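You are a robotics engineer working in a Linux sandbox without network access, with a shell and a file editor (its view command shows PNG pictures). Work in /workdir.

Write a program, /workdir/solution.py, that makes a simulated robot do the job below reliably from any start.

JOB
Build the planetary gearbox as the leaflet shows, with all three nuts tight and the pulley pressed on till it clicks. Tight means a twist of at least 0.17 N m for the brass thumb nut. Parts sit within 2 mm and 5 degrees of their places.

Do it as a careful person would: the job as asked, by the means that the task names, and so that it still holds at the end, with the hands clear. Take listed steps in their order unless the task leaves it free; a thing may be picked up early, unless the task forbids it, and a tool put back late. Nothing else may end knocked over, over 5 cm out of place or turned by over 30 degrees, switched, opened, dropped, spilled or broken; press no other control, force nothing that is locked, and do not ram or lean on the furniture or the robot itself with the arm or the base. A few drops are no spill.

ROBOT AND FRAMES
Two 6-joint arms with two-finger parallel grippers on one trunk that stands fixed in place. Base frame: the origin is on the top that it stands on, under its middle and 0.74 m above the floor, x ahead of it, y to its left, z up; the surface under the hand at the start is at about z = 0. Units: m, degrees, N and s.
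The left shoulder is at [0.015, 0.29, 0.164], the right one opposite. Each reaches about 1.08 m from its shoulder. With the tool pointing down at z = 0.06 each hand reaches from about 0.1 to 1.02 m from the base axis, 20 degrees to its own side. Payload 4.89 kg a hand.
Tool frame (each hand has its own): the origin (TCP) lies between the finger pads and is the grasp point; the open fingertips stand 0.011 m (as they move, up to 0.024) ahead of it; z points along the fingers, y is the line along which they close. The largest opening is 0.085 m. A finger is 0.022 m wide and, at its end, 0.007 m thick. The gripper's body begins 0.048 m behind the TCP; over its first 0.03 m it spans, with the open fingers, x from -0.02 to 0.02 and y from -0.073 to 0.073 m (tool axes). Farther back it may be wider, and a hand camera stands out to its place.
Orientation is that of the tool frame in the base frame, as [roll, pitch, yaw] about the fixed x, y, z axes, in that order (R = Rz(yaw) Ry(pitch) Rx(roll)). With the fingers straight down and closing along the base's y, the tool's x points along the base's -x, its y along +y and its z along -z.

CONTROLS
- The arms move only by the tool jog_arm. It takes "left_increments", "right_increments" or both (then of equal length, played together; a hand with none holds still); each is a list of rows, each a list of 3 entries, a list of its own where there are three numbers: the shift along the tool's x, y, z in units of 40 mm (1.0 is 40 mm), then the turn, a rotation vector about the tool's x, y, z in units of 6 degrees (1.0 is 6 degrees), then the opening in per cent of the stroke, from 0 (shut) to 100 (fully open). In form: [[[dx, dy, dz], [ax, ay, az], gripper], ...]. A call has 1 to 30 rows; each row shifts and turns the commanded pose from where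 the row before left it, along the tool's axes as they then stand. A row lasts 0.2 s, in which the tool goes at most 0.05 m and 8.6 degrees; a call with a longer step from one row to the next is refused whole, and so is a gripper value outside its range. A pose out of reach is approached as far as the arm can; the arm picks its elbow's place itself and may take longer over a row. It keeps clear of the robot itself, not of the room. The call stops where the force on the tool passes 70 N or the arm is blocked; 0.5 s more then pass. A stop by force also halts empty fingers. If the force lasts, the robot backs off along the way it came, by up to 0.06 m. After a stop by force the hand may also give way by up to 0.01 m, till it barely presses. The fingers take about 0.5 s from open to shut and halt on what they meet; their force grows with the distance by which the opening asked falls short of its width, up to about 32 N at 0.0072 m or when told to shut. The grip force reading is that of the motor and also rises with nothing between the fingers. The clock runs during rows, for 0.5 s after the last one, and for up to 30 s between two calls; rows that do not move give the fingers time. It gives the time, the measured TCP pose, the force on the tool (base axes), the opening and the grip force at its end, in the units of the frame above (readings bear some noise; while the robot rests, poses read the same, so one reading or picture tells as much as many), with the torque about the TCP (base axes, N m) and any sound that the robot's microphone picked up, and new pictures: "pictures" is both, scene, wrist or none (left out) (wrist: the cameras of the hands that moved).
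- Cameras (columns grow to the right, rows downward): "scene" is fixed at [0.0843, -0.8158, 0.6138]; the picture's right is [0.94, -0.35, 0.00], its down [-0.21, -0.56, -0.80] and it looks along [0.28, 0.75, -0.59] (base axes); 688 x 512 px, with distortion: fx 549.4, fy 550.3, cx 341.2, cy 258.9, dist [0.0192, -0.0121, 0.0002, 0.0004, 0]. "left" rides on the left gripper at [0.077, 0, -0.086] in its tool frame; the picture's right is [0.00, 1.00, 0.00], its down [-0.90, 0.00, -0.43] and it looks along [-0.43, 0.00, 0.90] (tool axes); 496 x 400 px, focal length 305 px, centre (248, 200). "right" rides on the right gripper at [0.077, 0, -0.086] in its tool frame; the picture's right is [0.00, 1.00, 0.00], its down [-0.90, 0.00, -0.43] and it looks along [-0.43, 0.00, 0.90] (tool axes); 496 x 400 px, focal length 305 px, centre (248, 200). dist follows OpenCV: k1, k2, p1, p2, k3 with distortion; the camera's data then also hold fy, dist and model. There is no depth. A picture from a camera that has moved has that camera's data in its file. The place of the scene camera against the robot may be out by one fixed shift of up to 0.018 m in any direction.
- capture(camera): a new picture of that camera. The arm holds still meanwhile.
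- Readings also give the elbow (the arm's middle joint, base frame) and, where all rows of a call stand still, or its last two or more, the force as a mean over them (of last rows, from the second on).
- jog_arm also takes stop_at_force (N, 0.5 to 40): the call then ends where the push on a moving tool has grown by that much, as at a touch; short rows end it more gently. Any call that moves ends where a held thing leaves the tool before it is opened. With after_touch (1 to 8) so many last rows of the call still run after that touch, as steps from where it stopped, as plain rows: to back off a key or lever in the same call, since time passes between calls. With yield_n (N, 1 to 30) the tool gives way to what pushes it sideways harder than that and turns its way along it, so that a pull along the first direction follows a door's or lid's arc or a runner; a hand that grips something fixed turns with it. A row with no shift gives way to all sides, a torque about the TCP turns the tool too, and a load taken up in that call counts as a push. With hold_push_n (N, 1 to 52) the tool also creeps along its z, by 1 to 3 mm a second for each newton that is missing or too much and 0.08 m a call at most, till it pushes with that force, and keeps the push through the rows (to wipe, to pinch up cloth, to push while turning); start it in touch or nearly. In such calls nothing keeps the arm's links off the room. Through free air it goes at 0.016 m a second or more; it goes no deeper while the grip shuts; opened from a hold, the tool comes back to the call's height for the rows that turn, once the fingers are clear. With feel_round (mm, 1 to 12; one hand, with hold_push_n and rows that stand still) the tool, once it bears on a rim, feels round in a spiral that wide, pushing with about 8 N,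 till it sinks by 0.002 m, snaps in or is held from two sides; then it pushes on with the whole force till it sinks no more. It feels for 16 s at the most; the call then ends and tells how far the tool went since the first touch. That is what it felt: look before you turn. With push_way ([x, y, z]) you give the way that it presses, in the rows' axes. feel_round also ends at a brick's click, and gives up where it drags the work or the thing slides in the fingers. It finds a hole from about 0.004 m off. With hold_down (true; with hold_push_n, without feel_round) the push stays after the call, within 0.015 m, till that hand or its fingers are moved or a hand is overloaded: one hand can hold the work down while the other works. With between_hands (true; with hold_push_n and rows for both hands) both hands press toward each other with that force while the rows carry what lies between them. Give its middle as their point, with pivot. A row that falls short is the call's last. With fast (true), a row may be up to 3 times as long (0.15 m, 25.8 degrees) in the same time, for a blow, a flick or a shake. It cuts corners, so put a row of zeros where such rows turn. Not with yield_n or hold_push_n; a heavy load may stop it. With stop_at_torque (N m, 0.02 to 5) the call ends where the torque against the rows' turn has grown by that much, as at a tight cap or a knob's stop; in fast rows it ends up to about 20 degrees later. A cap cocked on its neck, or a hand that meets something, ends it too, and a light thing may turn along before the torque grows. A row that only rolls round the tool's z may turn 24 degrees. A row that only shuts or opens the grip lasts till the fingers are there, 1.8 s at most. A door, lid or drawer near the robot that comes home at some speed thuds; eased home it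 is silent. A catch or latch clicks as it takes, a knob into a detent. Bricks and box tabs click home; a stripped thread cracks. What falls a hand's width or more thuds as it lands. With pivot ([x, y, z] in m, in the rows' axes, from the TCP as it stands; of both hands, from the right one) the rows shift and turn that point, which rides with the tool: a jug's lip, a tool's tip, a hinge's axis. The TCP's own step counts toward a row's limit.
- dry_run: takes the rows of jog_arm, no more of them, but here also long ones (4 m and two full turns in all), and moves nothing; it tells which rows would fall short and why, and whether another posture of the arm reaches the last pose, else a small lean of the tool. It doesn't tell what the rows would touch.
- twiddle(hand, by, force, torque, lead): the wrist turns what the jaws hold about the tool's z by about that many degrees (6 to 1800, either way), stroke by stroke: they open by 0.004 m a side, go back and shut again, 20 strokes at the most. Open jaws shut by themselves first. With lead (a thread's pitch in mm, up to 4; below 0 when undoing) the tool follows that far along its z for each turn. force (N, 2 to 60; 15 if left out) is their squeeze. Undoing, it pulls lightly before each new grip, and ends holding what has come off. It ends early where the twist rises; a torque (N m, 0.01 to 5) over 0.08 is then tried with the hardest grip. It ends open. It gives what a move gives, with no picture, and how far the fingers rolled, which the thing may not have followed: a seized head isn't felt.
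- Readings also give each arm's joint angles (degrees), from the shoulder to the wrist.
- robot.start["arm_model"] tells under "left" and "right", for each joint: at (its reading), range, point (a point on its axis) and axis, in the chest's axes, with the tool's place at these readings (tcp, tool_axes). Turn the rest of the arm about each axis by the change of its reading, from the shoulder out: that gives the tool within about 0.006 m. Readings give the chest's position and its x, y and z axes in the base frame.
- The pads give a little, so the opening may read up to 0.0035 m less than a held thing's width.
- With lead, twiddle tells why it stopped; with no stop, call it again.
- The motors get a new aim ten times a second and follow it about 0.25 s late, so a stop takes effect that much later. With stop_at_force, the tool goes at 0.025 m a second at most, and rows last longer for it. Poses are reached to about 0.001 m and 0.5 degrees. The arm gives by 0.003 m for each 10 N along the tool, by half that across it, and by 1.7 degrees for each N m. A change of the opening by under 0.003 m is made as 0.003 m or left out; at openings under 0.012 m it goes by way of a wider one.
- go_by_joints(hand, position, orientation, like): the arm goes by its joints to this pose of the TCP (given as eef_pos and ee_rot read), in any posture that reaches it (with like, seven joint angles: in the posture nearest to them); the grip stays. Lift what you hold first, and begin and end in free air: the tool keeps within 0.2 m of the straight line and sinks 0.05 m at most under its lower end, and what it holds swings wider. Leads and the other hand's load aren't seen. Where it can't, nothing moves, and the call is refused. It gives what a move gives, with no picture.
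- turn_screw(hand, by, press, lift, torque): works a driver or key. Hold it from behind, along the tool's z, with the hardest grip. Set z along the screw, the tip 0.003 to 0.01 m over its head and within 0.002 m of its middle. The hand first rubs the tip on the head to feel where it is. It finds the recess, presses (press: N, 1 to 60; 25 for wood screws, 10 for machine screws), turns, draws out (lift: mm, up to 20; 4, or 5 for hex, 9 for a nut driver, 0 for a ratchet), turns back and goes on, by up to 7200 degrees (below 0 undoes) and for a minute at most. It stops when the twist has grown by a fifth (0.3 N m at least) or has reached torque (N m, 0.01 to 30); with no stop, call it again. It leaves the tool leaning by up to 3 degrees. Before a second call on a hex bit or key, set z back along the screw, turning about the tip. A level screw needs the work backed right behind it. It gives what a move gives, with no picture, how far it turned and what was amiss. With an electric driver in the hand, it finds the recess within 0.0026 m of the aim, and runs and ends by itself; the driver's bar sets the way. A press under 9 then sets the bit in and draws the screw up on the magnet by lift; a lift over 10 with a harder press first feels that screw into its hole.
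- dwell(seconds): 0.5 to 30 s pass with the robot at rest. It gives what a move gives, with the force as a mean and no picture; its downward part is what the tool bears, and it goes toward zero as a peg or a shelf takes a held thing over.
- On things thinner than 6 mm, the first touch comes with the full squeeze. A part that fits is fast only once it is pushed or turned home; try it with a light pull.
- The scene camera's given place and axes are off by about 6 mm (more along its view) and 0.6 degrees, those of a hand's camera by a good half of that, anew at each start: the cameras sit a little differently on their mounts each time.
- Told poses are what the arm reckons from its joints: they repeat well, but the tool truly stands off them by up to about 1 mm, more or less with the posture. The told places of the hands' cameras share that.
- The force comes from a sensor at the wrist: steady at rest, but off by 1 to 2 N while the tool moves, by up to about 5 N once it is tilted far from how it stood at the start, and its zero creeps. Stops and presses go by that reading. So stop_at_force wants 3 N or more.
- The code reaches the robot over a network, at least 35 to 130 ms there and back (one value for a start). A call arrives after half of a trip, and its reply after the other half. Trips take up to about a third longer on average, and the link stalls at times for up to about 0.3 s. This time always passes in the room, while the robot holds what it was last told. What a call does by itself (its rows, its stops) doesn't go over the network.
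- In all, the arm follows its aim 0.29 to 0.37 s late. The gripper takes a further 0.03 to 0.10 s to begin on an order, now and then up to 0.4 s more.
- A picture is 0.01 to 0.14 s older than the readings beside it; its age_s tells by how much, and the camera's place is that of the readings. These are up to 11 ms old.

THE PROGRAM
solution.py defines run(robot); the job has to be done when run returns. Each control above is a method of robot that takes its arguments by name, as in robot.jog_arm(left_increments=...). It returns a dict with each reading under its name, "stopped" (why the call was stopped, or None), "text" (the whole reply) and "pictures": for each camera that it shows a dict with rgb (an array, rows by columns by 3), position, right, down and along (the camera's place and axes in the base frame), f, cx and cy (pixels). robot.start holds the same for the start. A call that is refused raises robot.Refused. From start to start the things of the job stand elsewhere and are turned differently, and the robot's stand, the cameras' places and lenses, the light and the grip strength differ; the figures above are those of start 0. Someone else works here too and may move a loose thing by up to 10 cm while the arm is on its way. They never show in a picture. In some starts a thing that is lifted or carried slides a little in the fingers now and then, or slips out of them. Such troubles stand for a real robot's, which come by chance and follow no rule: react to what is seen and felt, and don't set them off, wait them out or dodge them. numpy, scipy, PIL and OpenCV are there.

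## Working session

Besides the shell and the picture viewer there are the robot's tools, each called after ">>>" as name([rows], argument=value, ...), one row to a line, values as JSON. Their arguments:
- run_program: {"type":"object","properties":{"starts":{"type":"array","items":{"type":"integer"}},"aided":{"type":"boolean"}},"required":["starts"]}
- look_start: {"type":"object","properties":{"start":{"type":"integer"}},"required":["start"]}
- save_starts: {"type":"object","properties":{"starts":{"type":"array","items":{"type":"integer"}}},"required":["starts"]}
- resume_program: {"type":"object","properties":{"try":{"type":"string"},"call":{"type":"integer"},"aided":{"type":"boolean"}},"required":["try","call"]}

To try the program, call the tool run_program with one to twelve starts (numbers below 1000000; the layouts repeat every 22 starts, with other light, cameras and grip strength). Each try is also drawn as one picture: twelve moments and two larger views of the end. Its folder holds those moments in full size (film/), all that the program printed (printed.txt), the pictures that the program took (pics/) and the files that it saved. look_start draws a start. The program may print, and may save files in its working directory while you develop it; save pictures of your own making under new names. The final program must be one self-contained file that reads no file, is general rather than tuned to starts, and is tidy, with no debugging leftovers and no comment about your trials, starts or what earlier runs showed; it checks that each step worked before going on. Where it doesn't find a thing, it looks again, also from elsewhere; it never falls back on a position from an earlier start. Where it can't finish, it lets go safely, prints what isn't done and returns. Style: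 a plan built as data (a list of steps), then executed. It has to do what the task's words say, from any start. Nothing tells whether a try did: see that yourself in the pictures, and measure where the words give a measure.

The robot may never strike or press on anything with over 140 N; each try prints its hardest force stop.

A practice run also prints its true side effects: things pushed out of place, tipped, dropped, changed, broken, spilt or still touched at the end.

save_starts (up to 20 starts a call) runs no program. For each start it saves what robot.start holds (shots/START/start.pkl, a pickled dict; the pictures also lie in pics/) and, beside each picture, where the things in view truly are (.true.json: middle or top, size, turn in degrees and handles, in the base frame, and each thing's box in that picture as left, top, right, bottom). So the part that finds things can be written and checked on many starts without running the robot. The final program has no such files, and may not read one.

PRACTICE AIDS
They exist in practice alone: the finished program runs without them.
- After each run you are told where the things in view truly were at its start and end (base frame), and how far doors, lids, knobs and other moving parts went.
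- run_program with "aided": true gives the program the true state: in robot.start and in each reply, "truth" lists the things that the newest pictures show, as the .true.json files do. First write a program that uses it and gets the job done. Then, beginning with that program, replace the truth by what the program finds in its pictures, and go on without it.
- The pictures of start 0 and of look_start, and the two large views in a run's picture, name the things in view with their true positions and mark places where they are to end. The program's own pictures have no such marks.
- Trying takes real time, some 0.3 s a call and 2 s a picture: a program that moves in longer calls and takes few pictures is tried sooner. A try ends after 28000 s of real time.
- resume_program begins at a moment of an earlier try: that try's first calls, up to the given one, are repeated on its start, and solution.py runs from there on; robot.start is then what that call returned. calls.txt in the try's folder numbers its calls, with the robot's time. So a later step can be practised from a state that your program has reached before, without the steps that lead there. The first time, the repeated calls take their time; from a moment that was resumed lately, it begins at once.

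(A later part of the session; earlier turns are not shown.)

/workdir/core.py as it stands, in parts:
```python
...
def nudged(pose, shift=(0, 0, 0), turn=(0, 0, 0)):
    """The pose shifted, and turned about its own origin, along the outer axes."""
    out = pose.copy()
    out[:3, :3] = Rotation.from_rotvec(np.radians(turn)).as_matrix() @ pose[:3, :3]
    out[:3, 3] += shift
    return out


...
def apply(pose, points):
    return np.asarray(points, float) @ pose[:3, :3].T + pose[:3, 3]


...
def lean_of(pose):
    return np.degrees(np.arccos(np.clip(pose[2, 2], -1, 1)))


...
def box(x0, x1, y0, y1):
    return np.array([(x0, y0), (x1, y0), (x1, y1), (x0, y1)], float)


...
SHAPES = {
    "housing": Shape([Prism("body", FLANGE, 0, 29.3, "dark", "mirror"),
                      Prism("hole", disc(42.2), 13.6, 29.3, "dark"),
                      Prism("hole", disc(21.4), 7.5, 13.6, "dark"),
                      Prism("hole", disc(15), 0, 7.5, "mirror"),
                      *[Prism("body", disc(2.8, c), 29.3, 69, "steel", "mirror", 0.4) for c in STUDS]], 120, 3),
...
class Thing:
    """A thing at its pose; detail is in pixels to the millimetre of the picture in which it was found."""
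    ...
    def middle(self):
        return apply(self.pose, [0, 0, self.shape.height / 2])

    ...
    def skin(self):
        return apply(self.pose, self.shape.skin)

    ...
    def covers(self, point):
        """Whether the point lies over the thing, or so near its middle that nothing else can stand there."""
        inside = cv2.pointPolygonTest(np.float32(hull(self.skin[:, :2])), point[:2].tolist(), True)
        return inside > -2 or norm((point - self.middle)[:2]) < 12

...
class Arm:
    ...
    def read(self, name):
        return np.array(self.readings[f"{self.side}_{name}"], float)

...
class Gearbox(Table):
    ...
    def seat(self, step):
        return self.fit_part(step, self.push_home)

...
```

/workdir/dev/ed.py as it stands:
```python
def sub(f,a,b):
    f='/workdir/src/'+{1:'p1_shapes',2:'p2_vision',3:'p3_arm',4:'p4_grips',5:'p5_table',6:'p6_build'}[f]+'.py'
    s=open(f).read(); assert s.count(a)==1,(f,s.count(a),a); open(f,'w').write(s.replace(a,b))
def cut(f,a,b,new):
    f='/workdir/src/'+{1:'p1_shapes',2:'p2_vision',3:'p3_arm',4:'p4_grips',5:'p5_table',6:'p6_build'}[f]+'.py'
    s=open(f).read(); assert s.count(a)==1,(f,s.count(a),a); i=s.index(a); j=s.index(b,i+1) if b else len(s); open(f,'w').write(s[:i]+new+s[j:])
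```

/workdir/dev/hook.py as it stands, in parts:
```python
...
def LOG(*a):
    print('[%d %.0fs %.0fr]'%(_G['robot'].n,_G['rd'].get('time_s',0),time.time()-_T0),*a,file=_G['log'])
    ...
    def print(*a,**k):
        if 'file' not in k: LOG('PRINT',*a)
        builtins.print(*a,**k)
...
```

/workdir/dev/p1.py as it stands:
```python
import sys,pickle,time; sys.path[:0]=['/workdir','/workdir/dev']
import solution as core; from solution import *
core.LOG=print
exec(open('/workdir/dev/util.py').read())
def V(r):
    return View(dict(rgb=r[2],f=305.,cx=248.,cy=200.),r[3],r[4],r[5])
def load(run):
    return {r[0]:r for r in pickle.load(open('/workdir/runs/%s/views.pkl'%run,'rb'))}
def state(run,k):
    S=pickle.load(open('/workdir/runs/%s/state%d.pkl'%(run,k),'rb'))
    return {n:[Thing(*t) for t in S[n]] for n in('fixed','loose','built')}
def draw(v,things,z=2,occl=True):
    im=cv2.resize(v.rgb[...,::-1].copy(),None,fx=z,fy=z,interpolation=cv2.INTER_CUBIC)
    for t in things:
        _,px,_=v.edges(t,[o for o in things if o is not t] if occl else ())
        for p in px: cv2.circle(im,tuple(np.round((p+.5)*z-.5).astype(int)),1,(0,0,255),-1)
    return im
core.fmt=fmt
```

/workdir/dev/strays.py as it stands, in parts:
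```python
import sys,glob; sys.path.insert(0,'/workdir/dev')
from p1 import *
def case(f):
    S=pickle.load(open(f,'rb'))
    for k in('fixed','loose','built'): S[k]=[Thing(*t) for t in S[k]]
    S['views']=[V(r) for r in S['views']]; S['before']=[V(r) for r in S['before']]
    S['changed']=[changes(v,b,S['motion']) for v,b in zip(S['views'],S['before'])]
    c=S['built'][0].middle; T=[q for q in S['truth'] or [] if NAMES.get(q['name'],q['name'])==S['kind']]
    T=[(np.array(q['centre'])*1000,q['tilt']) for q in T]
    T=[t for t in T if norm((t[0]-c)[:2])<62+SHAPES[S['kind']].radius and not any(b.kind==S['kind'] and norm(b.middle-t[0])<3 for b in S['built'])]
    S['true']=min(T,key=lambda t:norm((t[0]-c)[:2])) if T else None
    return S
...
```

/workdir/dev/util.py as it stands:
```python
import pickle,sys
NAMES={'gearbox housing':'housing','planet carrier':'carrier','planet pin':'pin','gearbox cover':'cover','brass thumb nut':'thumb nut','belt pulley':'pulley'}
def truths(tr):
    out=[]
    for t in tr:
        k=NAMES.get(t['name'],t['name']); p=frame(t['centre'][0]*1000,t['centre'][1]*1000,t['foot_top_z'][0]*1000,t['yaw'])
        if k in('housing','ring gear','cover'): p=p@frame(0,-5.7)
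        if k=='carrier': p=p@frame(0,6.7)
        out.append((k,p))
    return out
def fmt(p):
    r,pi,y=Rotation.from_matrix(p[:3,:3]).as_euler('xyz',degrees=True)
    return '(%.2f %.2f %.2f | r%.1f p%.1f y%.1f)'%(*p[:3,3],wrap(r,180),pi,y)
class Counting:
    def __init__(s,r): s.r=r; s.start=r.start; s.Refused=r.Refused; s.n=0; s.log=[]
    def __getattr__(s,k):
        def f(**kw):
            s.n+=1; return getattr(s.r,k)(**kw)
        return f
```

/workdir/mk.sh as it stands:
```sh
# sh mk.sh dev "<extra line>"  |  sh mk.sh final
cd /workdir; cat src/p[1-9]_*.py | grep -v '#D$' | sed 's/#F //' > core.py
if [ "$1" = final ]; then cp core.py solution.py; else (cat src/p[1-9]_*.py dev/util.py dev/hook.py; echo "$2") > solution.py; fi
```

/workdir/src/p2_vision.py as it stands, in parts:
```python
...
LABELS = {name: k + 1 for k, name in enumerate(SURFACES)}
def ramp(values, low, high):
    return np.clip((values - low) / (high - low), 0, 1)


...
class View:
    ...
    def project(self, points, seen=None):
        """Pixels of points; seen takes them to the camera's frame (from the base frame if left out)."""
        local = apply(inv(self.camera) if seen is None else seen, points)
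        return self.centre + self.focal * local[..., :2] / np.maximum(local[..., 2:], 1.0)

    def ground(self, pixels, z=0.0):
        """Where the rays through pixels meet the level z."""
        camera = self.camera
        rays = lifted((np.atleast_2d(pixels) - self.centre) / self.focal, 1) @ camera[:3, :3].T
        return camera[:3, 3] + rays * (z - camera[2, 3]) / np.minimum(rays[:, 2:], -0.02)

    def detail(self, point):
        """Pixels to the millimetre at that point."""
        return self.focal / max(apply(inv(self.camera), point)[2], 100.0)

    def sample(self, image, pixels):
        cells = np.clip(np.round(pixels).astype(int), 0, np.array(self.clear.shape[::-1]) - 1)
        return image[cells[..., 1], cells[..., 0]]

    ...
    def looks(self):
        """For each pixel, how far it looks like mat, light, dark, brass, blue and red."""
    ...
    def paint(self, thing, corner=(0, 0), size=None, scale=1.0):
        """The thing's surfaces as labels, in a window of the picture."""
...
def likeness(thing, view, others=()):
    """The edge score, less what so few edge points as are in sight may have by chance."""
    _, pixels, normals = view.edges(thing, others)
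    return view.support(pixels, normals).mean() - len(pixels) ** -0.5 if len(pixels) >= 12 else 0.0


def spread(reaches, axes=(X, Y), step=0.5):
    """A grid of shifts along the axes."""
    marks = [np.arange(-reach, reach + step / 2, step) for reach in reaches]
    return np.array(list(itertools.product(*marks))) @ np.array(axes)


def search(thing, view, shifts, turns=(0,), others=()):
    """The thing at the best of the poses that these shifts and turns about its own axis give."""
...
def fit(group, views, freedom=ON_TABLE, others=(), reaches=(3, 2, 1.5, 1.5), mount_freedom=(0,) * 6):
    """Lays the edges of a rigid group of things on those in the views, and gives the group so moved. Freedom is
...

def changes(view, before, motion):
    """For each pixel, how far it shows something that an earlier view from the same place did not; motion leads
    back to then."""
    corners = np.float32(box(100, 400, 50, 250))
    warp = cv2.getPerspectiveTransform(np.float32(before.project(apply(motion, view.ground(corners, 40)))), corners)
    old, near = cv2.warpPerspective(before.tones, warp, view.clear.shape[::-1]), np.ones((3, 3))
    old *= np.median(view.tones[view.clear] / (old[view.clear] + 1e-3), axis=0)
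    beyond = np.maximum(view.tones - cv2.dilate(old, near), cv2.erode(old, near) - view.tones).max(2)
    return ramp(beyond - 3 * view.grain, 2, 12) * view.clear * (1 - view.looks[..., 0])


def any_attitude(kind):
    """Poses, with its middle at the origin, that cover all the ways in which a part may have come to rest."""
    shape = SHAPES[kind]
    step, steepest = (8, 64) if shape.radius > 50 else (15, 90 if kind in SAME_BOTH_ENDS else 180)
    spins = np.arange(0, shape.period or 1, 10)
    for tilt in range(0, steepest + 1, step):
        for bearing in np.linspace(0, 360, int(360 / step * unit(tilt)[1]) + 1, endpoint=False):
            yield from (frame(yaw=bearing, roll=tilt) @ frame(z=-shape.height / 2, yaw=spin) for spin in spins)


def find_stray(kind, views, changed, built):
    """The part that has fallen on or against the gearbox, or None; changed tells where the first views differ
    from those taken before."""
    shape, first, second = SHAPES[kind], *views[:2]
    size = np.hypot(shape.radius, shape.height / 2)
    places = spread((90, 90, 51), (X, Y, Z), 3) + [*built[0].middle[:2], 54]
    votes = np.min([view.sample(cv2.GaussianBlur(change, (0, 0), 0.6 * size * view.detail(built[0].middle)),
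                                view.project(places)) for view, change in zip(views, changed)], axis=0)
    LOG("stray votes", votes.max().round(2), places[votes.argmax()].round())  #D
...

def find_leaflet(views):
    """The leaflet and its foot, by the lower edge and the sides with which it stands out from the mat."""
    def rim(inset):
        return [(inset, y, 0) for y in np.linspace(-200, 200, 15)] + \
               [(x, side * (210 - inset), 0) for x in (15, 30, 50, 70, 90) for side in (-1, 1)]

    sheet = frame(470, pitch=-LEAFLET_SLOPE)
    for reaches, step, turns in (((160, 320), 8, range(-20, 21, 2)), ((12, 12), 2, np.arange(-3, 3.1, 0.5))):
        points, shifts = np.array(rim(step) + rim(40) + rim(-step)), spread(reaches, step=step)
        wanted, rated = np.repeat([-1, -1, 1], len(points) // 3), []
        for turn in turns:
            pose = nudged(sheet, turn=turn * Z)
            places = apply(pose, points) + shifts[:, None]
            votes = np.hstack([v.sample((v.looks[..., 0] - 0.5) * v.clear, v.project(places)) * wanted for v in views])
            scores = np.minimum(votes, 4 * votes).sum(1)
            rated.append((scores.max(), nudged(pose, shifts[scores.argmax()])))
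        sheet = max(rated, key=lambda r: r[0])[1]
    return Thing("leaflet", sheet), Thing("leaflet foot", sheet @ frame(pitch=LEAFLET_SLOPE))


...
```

View /workdir/v/sv.png

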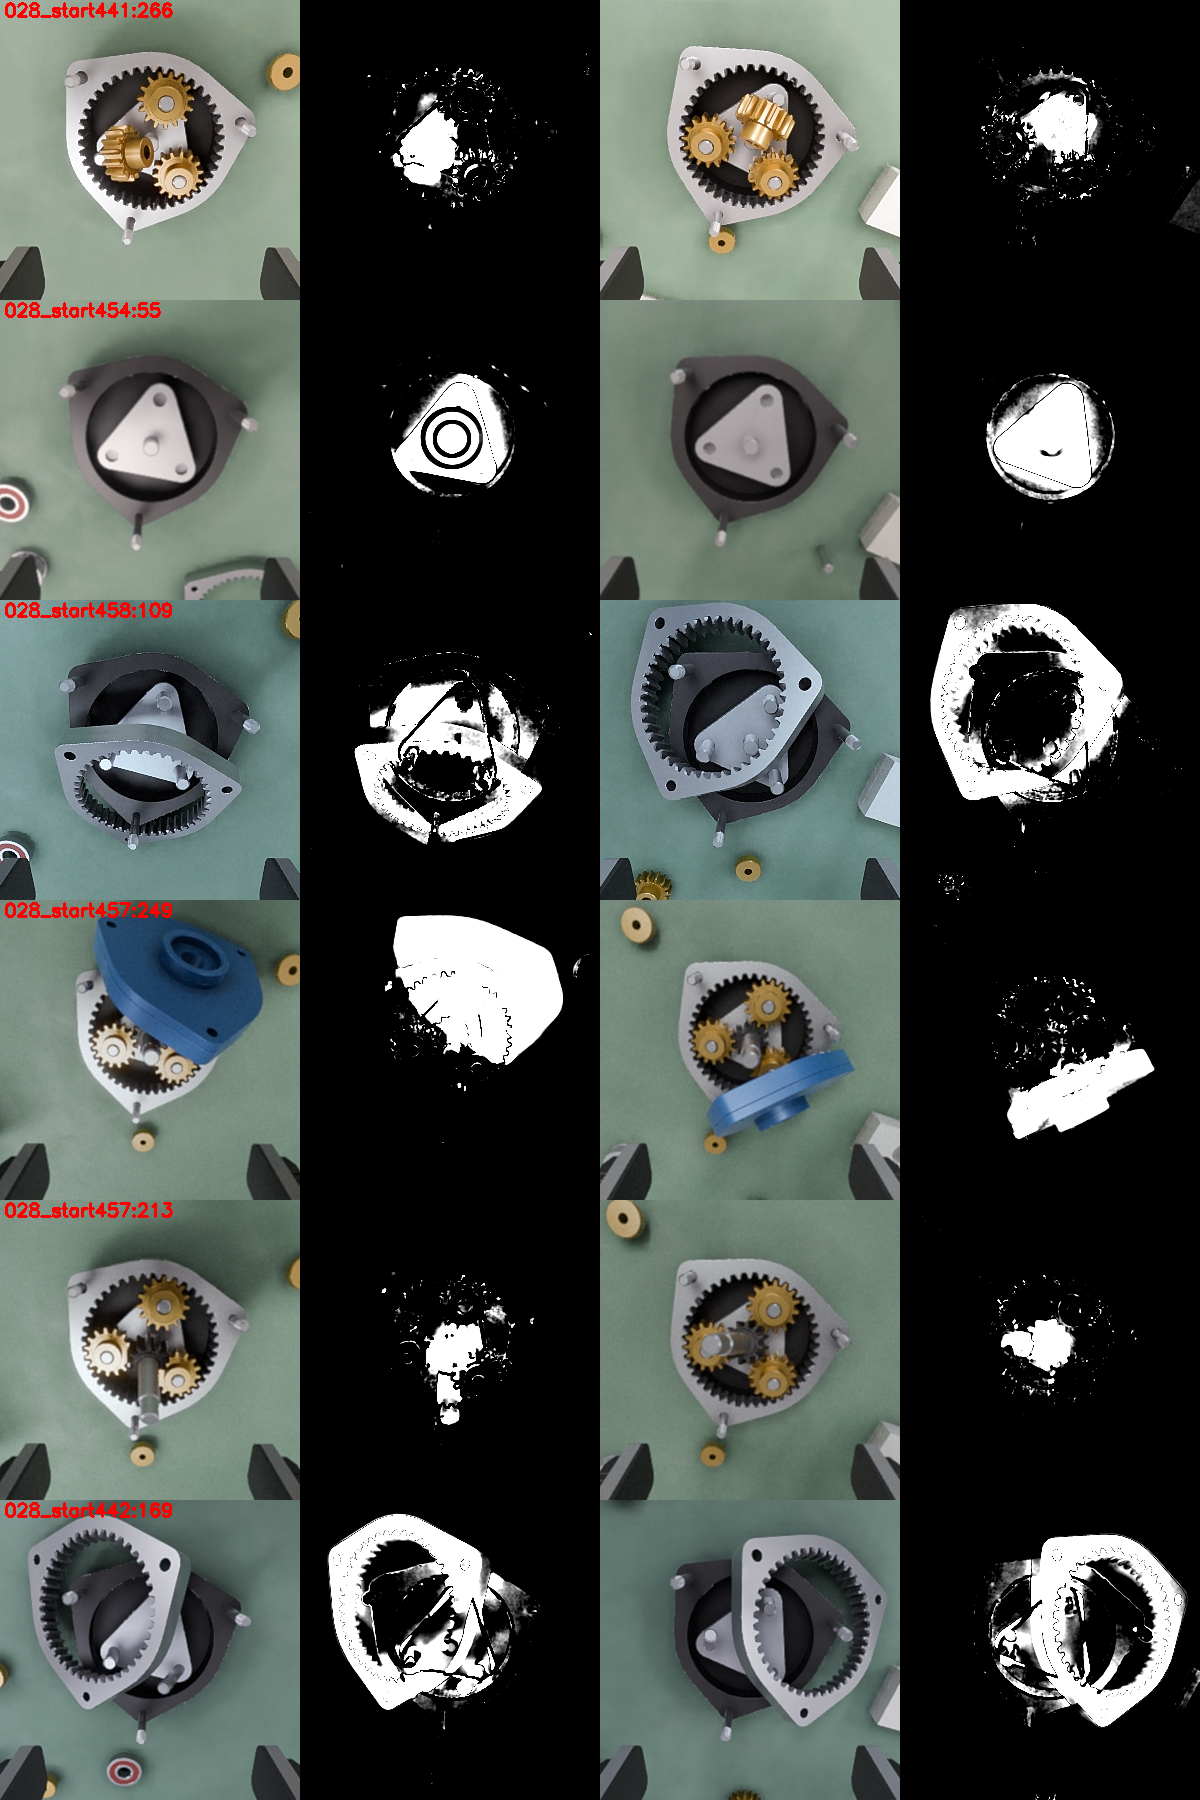

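```bash
cd /workdir && cat > /tmp/e.py <<'E'
from ed import *
cut(2,'def find_stray(','def find_leaflet','''def overlap(thing, view, change, shifts):
    """For each shift of the thing, how much of what has changed in the view it covers, in square millimetres."""
    scale, centre = min(1.0, 16 / thing.shape.radius / view.detail(thing.middle)), view.project(thing.middle)
    outline = view.paint(thing, centre - 39.5 / scale, (80, 80), scale) > LABELS["open"]
    gains = cv2.resize((change - 0.3) * view.clear, None, fx=scale, fy=scale, interpolation=cv2.INTER_AREA)
    totals = cv2.filter2D(gains, -1, np.float32(outline), borderType=cv2.BORDER_CONSTANT)
    pixels = np.float32(view.project(thing.middle + shifts) * scale)[None]
    return cv2.remap(totals, pixels, None, cv2.INTER_LINEAR)[0] / (scale * view.detail(thing.middle)) ** 2


def find_stray(kind, views, changed, built, in_line):
    """The part that has fallen on or against the gearbox, or None. changed tells where the first views differ
    from those taken before; in_line are the poses in which it would stand in line with its seat."""
    shape, gearbox = SHAPES[kind], cKDTree(np.vstack([solid.skin for solid in built]))
    size = np.hypot(shape.radius, shape.height / 2)
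    places = spread((90, 90, 51), (X, Y, Z), 3) + [*built[0].middle[:2], 54]
    votes = np.min([view.sample(cv2.GaussianBlur(change, (0, 0), 0.6 * size * view.detail(built[0].middle)),
                                view.project(places)) for view, change in zip(views, changed)], axis=0)
    LOG("stray votes", votes.max().round(2), places[votes.argmax()].round())  #D
    if votes.max() < 0.04:
        return None

    def placed(thing):
        for reach in (size + 8, size / 4 + 2):
            shifts = spread((reach,) * 3, (X, Y, Z), reach / 6)
            gains = sum(overlap(thing, view, change, shifts) for view, change in zip(views, changed))
            thing = replace(thing, pose=nudged(thing.pose, shifts[gains.argmax()]), score=gains.max())
        return thing

    def rating(thing):
        return np.mean([likeness(thing, view, built) for view in views])

    def settled(thing):
        for reaches in ((6, 4, 3, 2), (3, 2, 1.5)):
            thing, = fit([thing], views, (4, 4, 4, 10, 10, 10), built, reaches)
            thing = search(thing, views[0], np.zeros((1, 3)), np.arange(-15, 15, 1.5) if shape.period else (0,), built)
        return thing

    guesses = [placed(Thing(kind, nudged(pose, places[votes.argmax()]))) for pose in any_attitude(kind)]
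    top = max(guess.score for guess in guesses)
    guesses = sorted(guesses, key=lambda guess: -guess.score)[:150]
    found = map(settled, sorted(guesses, key=lambda guess: -guess.score / top - rating(guess))[:25])
    found = [thing for thing in found if not any(map(thing.sinks_into, built)) and thing.skin[:, 2].min() > -3]
    best = max(found, key=rating, default=None)
    LOG("stray", best and (fmt(best.pose), best.middle.round(1), round(lean_of(best.pose)), round(rating(best), 2)))  #D
    return best if best and rating(best) > 0.3 and gearbox.query(best.skin)[0].min() < 7 else None


''')
E
PYTHONPATH=dev python3 /tmp/e.py && sh mk.sh dev "" && cat > dev/strayset.py <<'E'
import sys,glob; sys.path.insert(0,'/workdir/dev')
from strays import *
out=[]; core.LOG=lambda *a: out.append(' '.join(map(str,a)).replace('np.float64','').replace('array',''))
ims=[]
for a in sys.argv[1:]:
    r,n=a.split(':'); S=case(sorted(glob.glob('/workdir/runs/*_start%s/stray%s.pkl'%(r,n)))[-1]); t=time.time(); out.clear()
    p=find_stray(S['kind'],S['views'],S['changed'],S['built'],S.get('in_line',[]))
    T=S['true']
    print(a,S['kind'],'%.0fs'%(time.time()-t),'TRUE',T and (T[0].round().tolist(),T[1]),'->','FOUND' if p else 'none',out[-1][:120],flush=True)
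    if p: ims.append(np.hstack([draw(v,[p],1) for v in S['views'][:2]]))
E
(python3 dev/strayset.py 441:73 441:266 442:169 442:309 442:407 442:526 446:259 446:304 442:50 > /tmp/a.txt &
python3 dev/strayset.py 454:55 455:151 456:312 456:422 457:213 457:249 458:109 458:180 458:221 > /tmp/b.txt; wait); cat /tmp/a.txt /tmp/b.txt
```

```text
441:73 carrier 53s TRUE ([308.0, 9.0, 33.0], 43) -> FOUND stray ('(319.90 -3.31 19.96 | r24.9 p-36.0 y-102.1)', ([313.6,   9.5,  35.4]), 43, (0.68))
441:266 planet gear 41s TRUE ([291.0, 28.0, 49.0], 66) -> FOUND stray ('(281.90 29.10 47.09 | r58.0 p-13.0 y93.2)', ([291.3,  28.3,  52.8]), 59, (0.36))
442:169 ring gear 76s TRUE ([270.0, -2.0, 39.0], 32) -> FOUND stray ('(276.20 1.08 32.30 | r23.0 p-22.4 y-91.5)', ([273.5,   3.6,  38.3]), 32, (0.68))
442:309 cover 87s TRUE ([328.0, 11.0, 49.0], 68) -> FOUND stray ('(317.23 0.57 46.35 | r67.6 p-1.4 y151.7)', ([323.5,  11.9,  51.7]), 68, (0.56))
442:407 thumb nut 21s TRUE ([257.0, -35.0, 73.0], 90) -> none stray ('(259.78 -30.59 74.51 | r-11.7 p3.9 y1.8)', ([259.4, -32. ,  67.7]), 168, (0.23))
442:526 small bearing 22s TRUE ([303.0, -33.0, 85.0], 85) -> FOUND stray ('(307.88 -36.05 84.29 | r-84.4 p0.7 y-115.9)', ([303.4, -33.9,  83.8]), 96, (0.66))
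446:259 cover 72s TRUE ([372.0, -21.0, 49.0], 59) -> FOUND stray ('(360.85 -11.76 43.67 | r58.3 p8.2 y69.5)', ([372.4, -15. ,  50.9]), 59, (0.59))
446:304 thumb nut 19s TRUE ([272.0, 12.0, 75.0], 0) -> none stray None
442:50 large bearing 6s TRUE None -> none stray ('(209.19 76.91 -0.83 | r0.6 p0.3 y46.0)', ([209.3,  76.9,   5.2]), 1, (0.58))
454:55 carrier 51s TRUE ([285.0, 65.0, 22.0], 0) -> FOUND stray ('(292.36 65.42 3.06 | r-1.0 p-0.8 y34.3)', ([291.9,  65.6,  24.1]), 1, (0.69))
455:151 ring gear 64s TRUE ([207.0, -42.0, 38.0], 29) -> none stray None
456:312 cover 79s TRUE ([422.0, 85.0, 50.0], 61) -> none stray None
456:422 small bearing 24s TRUE ([408.0, 32.0, 85.0], 96) -> FOUND stray ('(412.51 30.11 85.92 | r82.6 p-15.3 y-104.8)', ([407.8,  31.5,  86.5]), 83, (0.57))
457:213 sun gear 41s TRUE ([248.0, 38.0, 69.0], 23) -> none stray ('(251.43 51.59 53.73 | r-38.2 p-4.0 y21.9)', ([259.7,  35.3,  30.6]), 142, (0.18))
457:249 cover 72s TRUE ([289.0, 81.0, 56.0], 60) -> FOUND stray ('(281.80 75.04 43.74 | r58.6 p-16.6 y150.2)', ([289.6,  84.4,  50.7]), 60, (0.57))
458:109 ring gear 53s TRUE ([294.0, -41.0, 36.0], 28) -> none stray ('(292.82 -30.05 20.38 | r-3.1 p-23.8 y7.7)', ([290. , -30.1,  26.8]), 24, (0.15))
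458:180 ring gear 56s TRUE ([297.0, -44.0, 35.0], 26) -> none stray ('(293.99 -33.71 27.54 | r-11.4 p-31.4 y22.1)', ([290.2, -33.8,  33.4]), 33, (0.17))
458:221 ring gear 58s TRUE ([300.0, -47.0, 35.0], 26) -> none stray ('(296.45 -37.60 27.45 | r9.6 p-11.8 y17.1)', ([295.4, -39.1,  34.2]), 15, (0.21))
```

```bash
cd /workdir && cat > /tmp/x.py <<'E'
import os; os.environ['OMP_NUM_THREADS']=os.environ['OPENBLAS_NUM_THREADS']='1'
import sys,glob; sys.path.insert(0,'/workdir/dev')
from strays import *
cv2.setNumThreads(1)
for a in sys.argv[1:]:
    r,n=a.split(':'); S=case(sorted(glob.glob('/workdir/runs/*_start%s/stray%s.pkl'%(r,n)))[-1]); t=time.time()
    kind,views,changed,built=S['kind'],S['views'],S['changed'],S['built']; shape=SHAPES[kind]
    size = np.hypot(shape.radius, shape.height / 2)
    places = spread((90, 90, 51), (X, Y, Z), 3) + [*built[0].middle[:2], 54]
    votes = np.min([view.sample(cv2.GaussianBlur(change, (0, 0), 0.6 * size * view.detail(built[0].middle)),view.project(places)) for view, change in zip(views, changed)], axis=0)
    def placed(thing):
        for reach in (size + 8, size / 4 + 2):
            shifts = spread((reach,) * 3, (X, Y, Z), reach / 6)
            gains = sum(overlap(thing, view, change, shifts) for view, change in zip(views, changed))
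            thing = replace(thing, pose=nudged(thing.pose, shifts[gains.argmax()]), score=gains.max())
        return thing
    G=sorted([placed(Thing(kind, nudged(pose, places[votes.argmax()]))) for pose in any_attitude(kind)],key=lambda g:-g.score)
    print(a,kind,len(G),'%.0fs'%(time.time()-t),'peak',places[votes.argmax()].round(),'TRUE',S['true'])
    for g in G[:5]: print('   ',g.middle.round(),round(lean_of(g.pose)),round(g.score))
    pickle.dump([(g.pose,g.score) for g in G],open('/tmp/G_%s.pkl'%a,'wb'))
    ims=[]
    for v,c in zip(views,changed):
        im=np.dstack([(c*200).astype(np.uint8)]*3); m=v.paint(G[0])>1; im[...,2][m]=255; ims+=[v.rgb[...,::-1],im]
    cv2.imwrite('/tmp/G_%s.png'%a,cv2.resize(np.hstack(ims),None,fx=.6,fy=.6,interpolation=cv2.INTER_AREA))
E
(python3 /tmp/x.py 442:407 446:304 455:151 > /tmp/a.txt & python3 /tmp/x.py 456:312 457:213 458:109 > /tmp/b.txt; wait); cat /tmp/a.txt /tmp/b.txt; python3 -c "
import cv2,numpy as np,glob
cv2.imwrite('/workdir/v/sv.png',np.vstack([cv2.imread(f) for f in sorted(glob.glob('/tmp/G_*.png'))]))"
```

```text
442:407 thumb nut 189 8s peak [259. -36.  66.] TRUE (array([257., -35.,  73.]), 90)
    [261. -33.  64.] 15 670
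    [260. -32.  62.] 30 666
    [259. -34.  63.] 30 664
    [260. -32.  62.] 30 664
    [259. -34.  63.] 30 662
446:304 thumb nut 189 12s peak [275.  11.  42.] TRUE (array([272.,  12.,  75.]), 0)
    [282.  13.  53.] 0 645
    [281.  12.  51.] 30 640
    [283.  13.  55.] 15 637
    [282.  15.  55.] 30 635
    [282.  14.  56.] 15 633
455:151 ring gear 2472 28s peak [207. -50.   3.] TRUE (array([207., -42.,  38.]), 29)
    [219. -42.  -6.] 56 3596
    [219. -42.  -6.] 56 3530
    [213. -42.   9.] 64 3473
    [216. -42.   6.] 64 3471
    [222. -42. -12.] 56 3467
456:312 cover 2472 30s peak [404.  68.  75.] TRUE (array([422.,  85.,  50.]), 61)
    [407.  68.  21.] 48 8136
    [410.  68.  21.] 48 8049
    [410.  68.  21.] 40 8044
    [407.  68.  21.] 48 7996
    [407.  71.  21.] 40 7944
457:213 sun gear 567 19s peak [251.  44.  54.] TRUE (array([248.,  38.,  69.]), 23)
    [262.  43.  24.] 150 1191
    [262.  38.  24.] 135 1190
    [262.  38.  24.] 135 1188
    [262.  38.  24.] 135 1187
    [262.  43.  24.] 150 1184
458:109 ring gear 2472 28s peak [281. -36.   3.] TRUE (array([294., -41.,  36.]), 28)
    [287. -33.  30.] 32 3687
    [293. -33.   9.] 32 3669
    [287. -33.  30.] 32 3664
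    [296. -33.  12.] 40 3626
    [296. -30.  15.] 40 3620
```

View /workdir/v/sv.png

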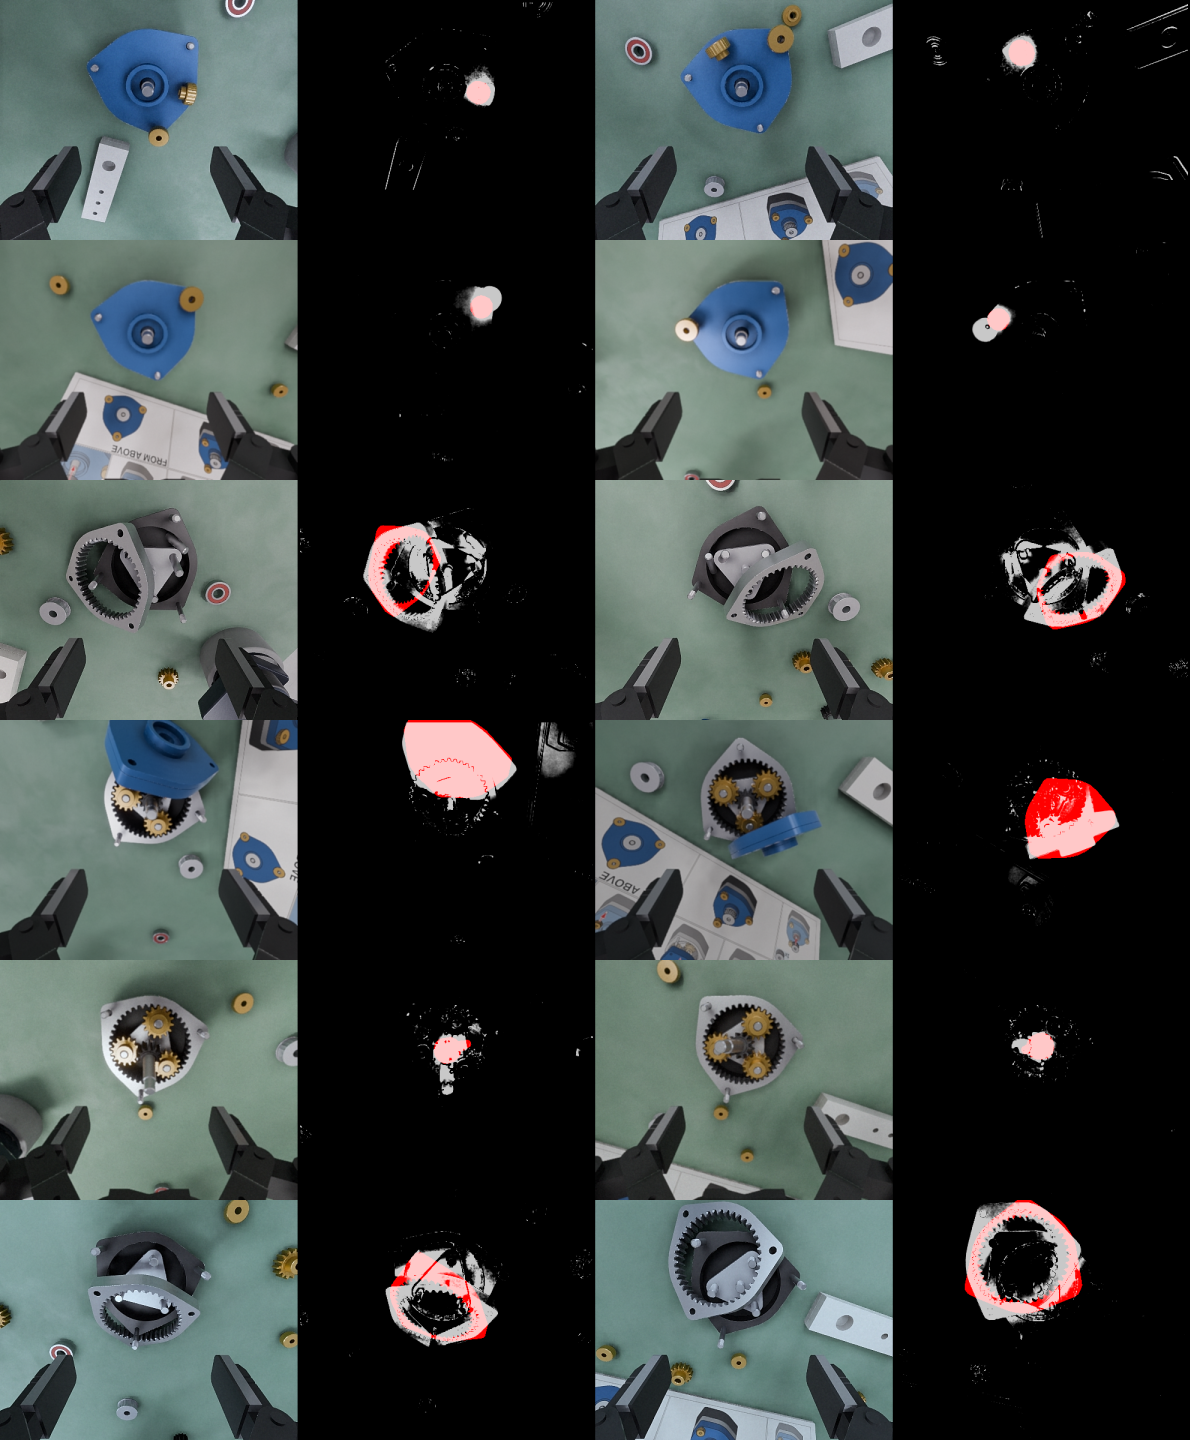

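```bash
cd /workdir && cat > /tmp/e.py <<'E'
from ed import *
sub(2,'''def changes(view, before, motion):
    """For each pixel, how far it shows something that an earlier view from the same place did not; motion leads
    back to then."""''','''def changes(kind, view, before, motion):
    """For each pixel, how far it looks like a part of this kind that an earlier view from the same place did not
    show; motion leads back to then."""''')
sub(2,'''    return ramp(beyond - 3 * view.grain, 2, 12) * view.clear * (1 - view.looks[..., 0])
''','''    alike = view.gains[[LABELS[face] - 1 for p in SHAPES[kind].prisms for face in (p.face, p.side) if face]].max(0)
    return ramp(beyond - 3 * view.grain, 2, 12) * ramp(alike, 0.2, 0.45)
''')
sub(6,'changes(view, before, motion)','changes(kind, view, before, motion)')
sub(2,'''how much of what has changed in the view it covers, in square millimetres."""''','''how many changed pixels of the view it covers."""''')
sub(2,'''[0] / (scale * view.detail(thing.middle)) ** 2''','''[0] / scale ** 2''')
sub(2,'''        for reach in (size + 8, size / 4 + 2):
            shifts = spread((reach,) * 3, (X, Y, Z), reach / 6)
''','''        thing.pose[2, 3] -= min(thing.skin[:, 2].min(), 0)
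        for reach in (size + 8, size / 4 + 2):
            shifts = cube * reach
            shifts = shifts[shifts[:, 2] > -2 - thing.skin[:, 2].min()]
''')
sub(2,'''    size = np.hypot(shape.radius, shape.height / 2)
    places = spread((90''','''    size, cube = np.hypot(shape.radius, shape.height / 2), spread((1, 1, 1), (X, Y, Z), 1 / 6)
    places = spread((90''')
E
PYTHONPATH=dev python3 /tmp/e.py && sh mk.sh dev "" && sed -i "s/changes(v,b,S\['motion'\])/changes(S['kind'],v,b,S['motion'])/" dev/strays.py && sed -i '1i import os; os.environ["OMP_NUM_THREADS"]=os.environ["OPENBLAS_NUM_THREADS"]="1"' dev/strayset.py && sed -i 's/^ims=\[\]/ims=[]; cv2.setNumThreads(1)/' dev/strayset.py && cat > dev/strayall.sh <<'E'
cd /workdir
(python3 dev/strayset.py 441:73 441:266 442:169 442:309 442:407 442:526 446:259 446:304 442:50 > /tmp/a.txt &
python3 dev/strayset.py 454:55 455:151 456:312 456:422 457:213 457:249 458:109 458:180 458:221 > /tmp/b.txt; wait); cat /tmp/a.txt /tmp/b.txt | cut -c1-190
E
sh dev/strayall.sh
```

```text
441:73 carrier 46s TRUE ([308.0, 9.0, 33.0], 43) -> FOUND stray ('(319.90 -3.31 19.95 | r25.0 p-36.0 y-102.1)', ([313.6,   9.5,  35.4]), 43, (0.68))
441:266 planet gear 40s TRUE ([291.0, 28.0, 49.0], 66) -> FOUND stray ('(280.29 29.69 44.90 | r67.0 p-15.6 y90.1)', ([290.4,  28.6,  49. ]), 68, (0.53))
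442:169 ring gear 61s TRUE ([270.0, -2.0, 39.0], 32) -> FOUND stray ('(276.04 -0.29 32.38 | r23.4 p-19.3 y-92.1)', ([273.3,   1.9,  38.4]), 30, (0.33))
442:309 cover 64s TRUE ([328.0, 11.0, 49.0], 68) -> FOUND stray ('(317.21 0.56 46.40 | r67.7 p-3.4 y152.6)', ([323.4,  11.9,  51.7]), 68, (0.58))
442:407 thumb nut 18s TRUE ([257.0, -35.0, 73.0], 90) -> FOUND stray ('(263.15 -34.56 71.99 | r87.9 p-2.8 y-80.2)', ([256.3, -35.7,  72.2]), 88, (0.59))
442:526 small bearing 19s TRUE ([303.0, -33.0, 85.0], 85) -> FOUND stray ('(298.93 -31.70 83.29 | r84.3 p1.5 y63.9)', ([303.4, -33.9,  83.8]), 84, (0.66))
446:259 cover 67s TRUE ([372.0, -21.0, 49.0], 59) -> FOUND stray ('(360.82 -11.73 43.77 | r58.4 p8.3 y69.4)', ([372.4, -14.9,  51. ]), 59, (0.59))
446:304 thumb nut 20s TRUE ([272.0, 12.0, 75.0], 0) -> FOUND stray ('(271.20 12.50 67.77 | r-0.7 p3.9 y-53.5)', ([271.6,  12.2,  74.8]), 4, (0.7))
442:50 large bearing 7s TRUE None -> none stray ('(209.18 76.90 -0.83 | r-0.4 p0.6 y-54.6)', ([209.3,  76.9,   5.2]), 1, (0.58))
454:55 carrier 45s TRUE ([285.0, 65.0, 22.0], 0) -> FOUND stray ('(292.26 65.44 3.12 | r-0.9 p-0.7 y34.3)', ([291.9,  65.5,  24.1]), 1, (0.69))
455:151 ring gear 61s TRUE ([207.0, -42.0, 38.0], 29) -> none stray ('(193.40 -57.92 32.82 | r39.3 p-2.7 y28.3)', ([195.3, -61.9,  38.2]), 39, (0.18))
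456:312 cover 71s TRUE ([422.0, 85.0, 50.0], 61) -> FOUND stray ('(409.97 77.60 43.81 | r59.8 p15.9 y134.3)', ([417.3,  87.4,  50.6]), 61, (0.61))
456:422 small bearing 19s TRUE ([408.0, 32.0, 85.0], 96) -> FOUND stray ('(403.44 32.97 85.92 | r-82.8 p-8.9 y71.6)', ([408.2,  31.5,  85.3]), 97, (0.57))
457:213 sun gear 44s TRUE ([248.0, 38.0, 69.0], 23) -> none stray ('(256.24 52.60 40.69 | r29.6 p-4.5 y-19.7)', ([249.4,  39.6,  66.3]), 30, (0.25))
457:249 cover 69s TRUE ([289.0, 81.0, 56.0], 60) -> FOUND stray ('(281.78 75.03 43.73 | r58.6 p-16.6 y150.2)', ([289.5,  84.4,  50.7]), 60, (0.57))
458:109 ring gear 66s TRUE ([294.0, -41.0, 36.0], 28) -> none stray ('(292.67 -32.54 23.91 | r20.6 p-12.6 y32.5)', ([292.8, -35.4,  30.3]), 24, (0.2))
458:180 ring gear 65s TRUE ([297.0, -44.0, 35.0], 26) -> none stray ('(295.56 -34.53 25.25 | r14.5 p-22.5 y18.1)', ([293.6, -37. ,  31.5]), 27, (0.2))
458:221 ring gear 67s TRUE ([300.0, -47.0, 35.0], 26) -> none stray ('(300.42 -39.95 23.77 | r11.0 p-23.1 y30.0)', ([298.8, -42.5,  30.1]), 25, (0.21))
```

```bash
cd /workdir && cat > /tmp/e.py <<'E'
from ed import *
cut(2,'def changes(kind','def any_attitude','''def changes(kind, view, before, motion):
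    """For each pixel, how far it speaks for a part of this kind that an earlier view from the same place did not
    show; motion leads back to then."""
    corners = np.float32(box(100, 400, 50, 250))
    warp = cv2.getPerspectiveTransform(np.float32(before.project(apply(motion, view.ground(corners, 40)))), corners)
    old, was_mat = (cv2.warpPerspective(image, warp, view.clear.shape[::-1])
                    for image in (before.tones, before.looks[..., 0]))
    old *= np.median(view.tones[view.clear] / (old[view.clear] + 1e-3), axis=0)
    near = np.ones((3, 3))
    beyond = np.maximum(view.tones - cv2.dilate(old, near), cv2.erode(old, near) - view.tones).max(2)
    alike = view.gains[[LABELS[face] - 1 for p in SHAPES[kind].prisms for face in (p.face, p.side) if face]].max(0)
    new = ramp(beyond - 3 * view.grain, 2, 12) * ramp(alike, 0.2, 0.45)
    return (new * (1 + 2 * was_mat) - 0.4 - 2 * view.looks[..., 0]) * view.clear


''')
sub(2,'''gains = cv2.resize((change - 0.3) * view.clear, None''','''gains = cv2.resize(change, None''')
sub(2,'''cv2.GaussianBlur(change, (0, 0), 0.6''','''cv2.GaussianBlur(ramp(change, 0, 0.6), (0, 0), 0.6''')
E
PYTHONPATH=dev python3 /tmp/e.py && sh mk.sh dev "" && (python3 dev/strayset.py 442:169 455:151 457:213 > /tmp/a.txt & python3 dev/strayset.py 458:109 458:180 458:221 > /tmp/b.txt; wait); cat /tmp/a.txt /tmp/b.txt | cut -c1-190
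```

```text
442:169 ring gear 52s TRUE ([270.0, -2.0, 39.0], 32) -> FOUND stray ('(277.96 0.11 34.79 | r32.6 p-21.1 y-96.1)', ([274.4,   2.6,  40.3]), 38, (0.31))
455:151 ring gear 44s TRUE ([207.0, -42.0, 38.0], 29) -> none stray ('(193.58 -57.59 32.10 | r39.8 p-3.2 y28.2)', ([195.4, -61.7,  37.5]), 40, (0.18))
457:213 sun gear 39s TRUE ([248.0, 38.0, 69.0], 23) -> FOUND stray ('(252.34 51.37 40.00 | r25.4 p6.1 y-31.8)', ([248.1,  39.1,  66.5]), 26, (0.33))
458:109 ring gear 46s TRUE ([294.0, -41.0, 36.0], 28) -> none stray ('(293.90 -28.66 27.92 | r2.1 p-26.5 y12.7)', ([290.9, -29.6,  34.2]), 27, (0.18))
458:180 ring gear 40s TRUE ([297.0, -44.0, 35.0], 26) -> none stray ('(293.96 -32.60 29.96 | r8.2 p-14.0 y13.9)', ([292.6, -34. ,  36.7]), 16, (0.19))
458:221 ring gear 47s TRUE ([300.0, -47.0, 35.0], 26) -> none stray ('(298.54 -38.76 21.19 | r-4.9 p-24.9 y24.8)', ([295.6, -39.4,  27.5]), 25, (0.17))
```

```bash
cd /workdir && cat > /tmp/x2.py <<'E'
exec(open('/tmp/x.py').read().split("    G=sorted")[0].replace("GaussianBlur(change,","GaussianBlur(ramp(change,0,.6),").replace("        for reach in (size + 8","        thing.pose[2, 3] -= min(thing.skin[:, 2].min(), 0)\n        for reach in (size + 8").replace("reach / 6)\n","reach / 6); shifts = shifts[shifts[:, 2] > -2 - thing.skin[:, 2].min()]\n")+'''
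    G=sorted([placed(Thing(kind, nudged(pose, places[votes.argmax()]))) for pose in any_attitude(kind)],key=lambda g:-g.score)
    print(a,kind,len(G),'%.0fs'%(time.time()-t),'peak',places[votes.argmax()].round(),'TRUE',S['true'])
    for g in G[:8]: print('   ',g.middle.round(),round(lean_of(g.pose)),fmt(g.pose),round(g.score))
    ims=[]
    for v,c in zip(views,changed):
        im=np.dstack([np.clip(c*50+100,0,255).astype(np.uint8)]*3); m=v.paint(G[0])>1; im[...,2][m]=255; ims+=[draw(v,[G[0]],1),im]
    cv2.imwrite('/tmp/G_%s.png'%a,np.hstack(ims)[:300])
''')
E
rm /tmp/G_*; (python3 /tmp/x2.py 455:151 > /tmp/a.txt & python3 /tmp/x2.py 458:109 > /tmp/b.txt; wait); cat /tmp/a.txt /tmp/b.txt; python3 -c "
import cv2,numpy as np,glob
cv2.imwrite('/workdir/v/sv.png',np.vstack([cv2.imread(f) for f in sorted(glob.glob('/tmp/G_*.png'))]))"
```

```text
455:151 ring gear 2472 21s peak [198. -50.  30.] TRUE (array([207., -42.,  38.]), 29)
    [198. -53.  33.] 8 (198.21 -52.42 26.02 | r7.5 p-2.7 y19.8) 13353
    [198. -53.  30.] 8 (198.21 -52.42 23.07 | r7.9 p-1.4 y9.9) 13216
    [198. -53.  30.] 8 (198.97 -52.79 23.07 | r5.2 p-6.1 y-1.7) 12724
    [198. -53.  30.] 8 (198.97 -52.79 23.07 | r4.0 p-6.9 y8.3) 12574
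    [198. -53.  30.] 8 (198.21 -52.42 23.07 | r8.0 p0.0 y0.0) 12447
    [198. -53.  30.] 8 (198.97 -52.79 23.07 | r2.8 p-7.5 y18.4) 12411
    [195. -56.  42.] 8 (194.49 -55.74 34.88 | r1.4 p-7.9 y131.3) 12254
    [198. -56.  45.] 16 (196.29 -56.12 38.04 | r10.4 p-12.2 y132.0) 12218
458:109 ring gear 2472 21s peak [284. -33.   3.] TRUE (array([294., -41.,  36.]), 28)
    [293. -30.  21.] 16 (294.73 -30.79 14.05 | r-2.9 p-15.8 y-10.4) 19518
    [293. -30.  24.] 16 (294.73 -30.79 16.99 | r-5.6 p-15.0 y-0.0) 19116
    [293. -30.  25.] 16 (294.85 -29.88 18.13 | r0.0 p-16.0 y6.9) 18872
    [293. -30.  26.] 16 (294.85 -29.88 19.24 | r2.9 p-15.8 y-3.5) 18837
    [293. -30.  30.] 16 (294.52 -29.01 23.10 | r8.2 p-13.8 y3.6) 18580
    [293. -30.  24.] 16 (294.73 -30.79 17.01 | r16.0 p0.0 y-110.8) 18541
    [290. -30.  32.] 24 (292.74 -29.41 25.35 | r0.0 p-24.0 y14.2) 18493
    [293. -30.  21.] 16 (294.21 -31.55 14.04 | r15.1 p-5.4 y-119.2) 18476
```

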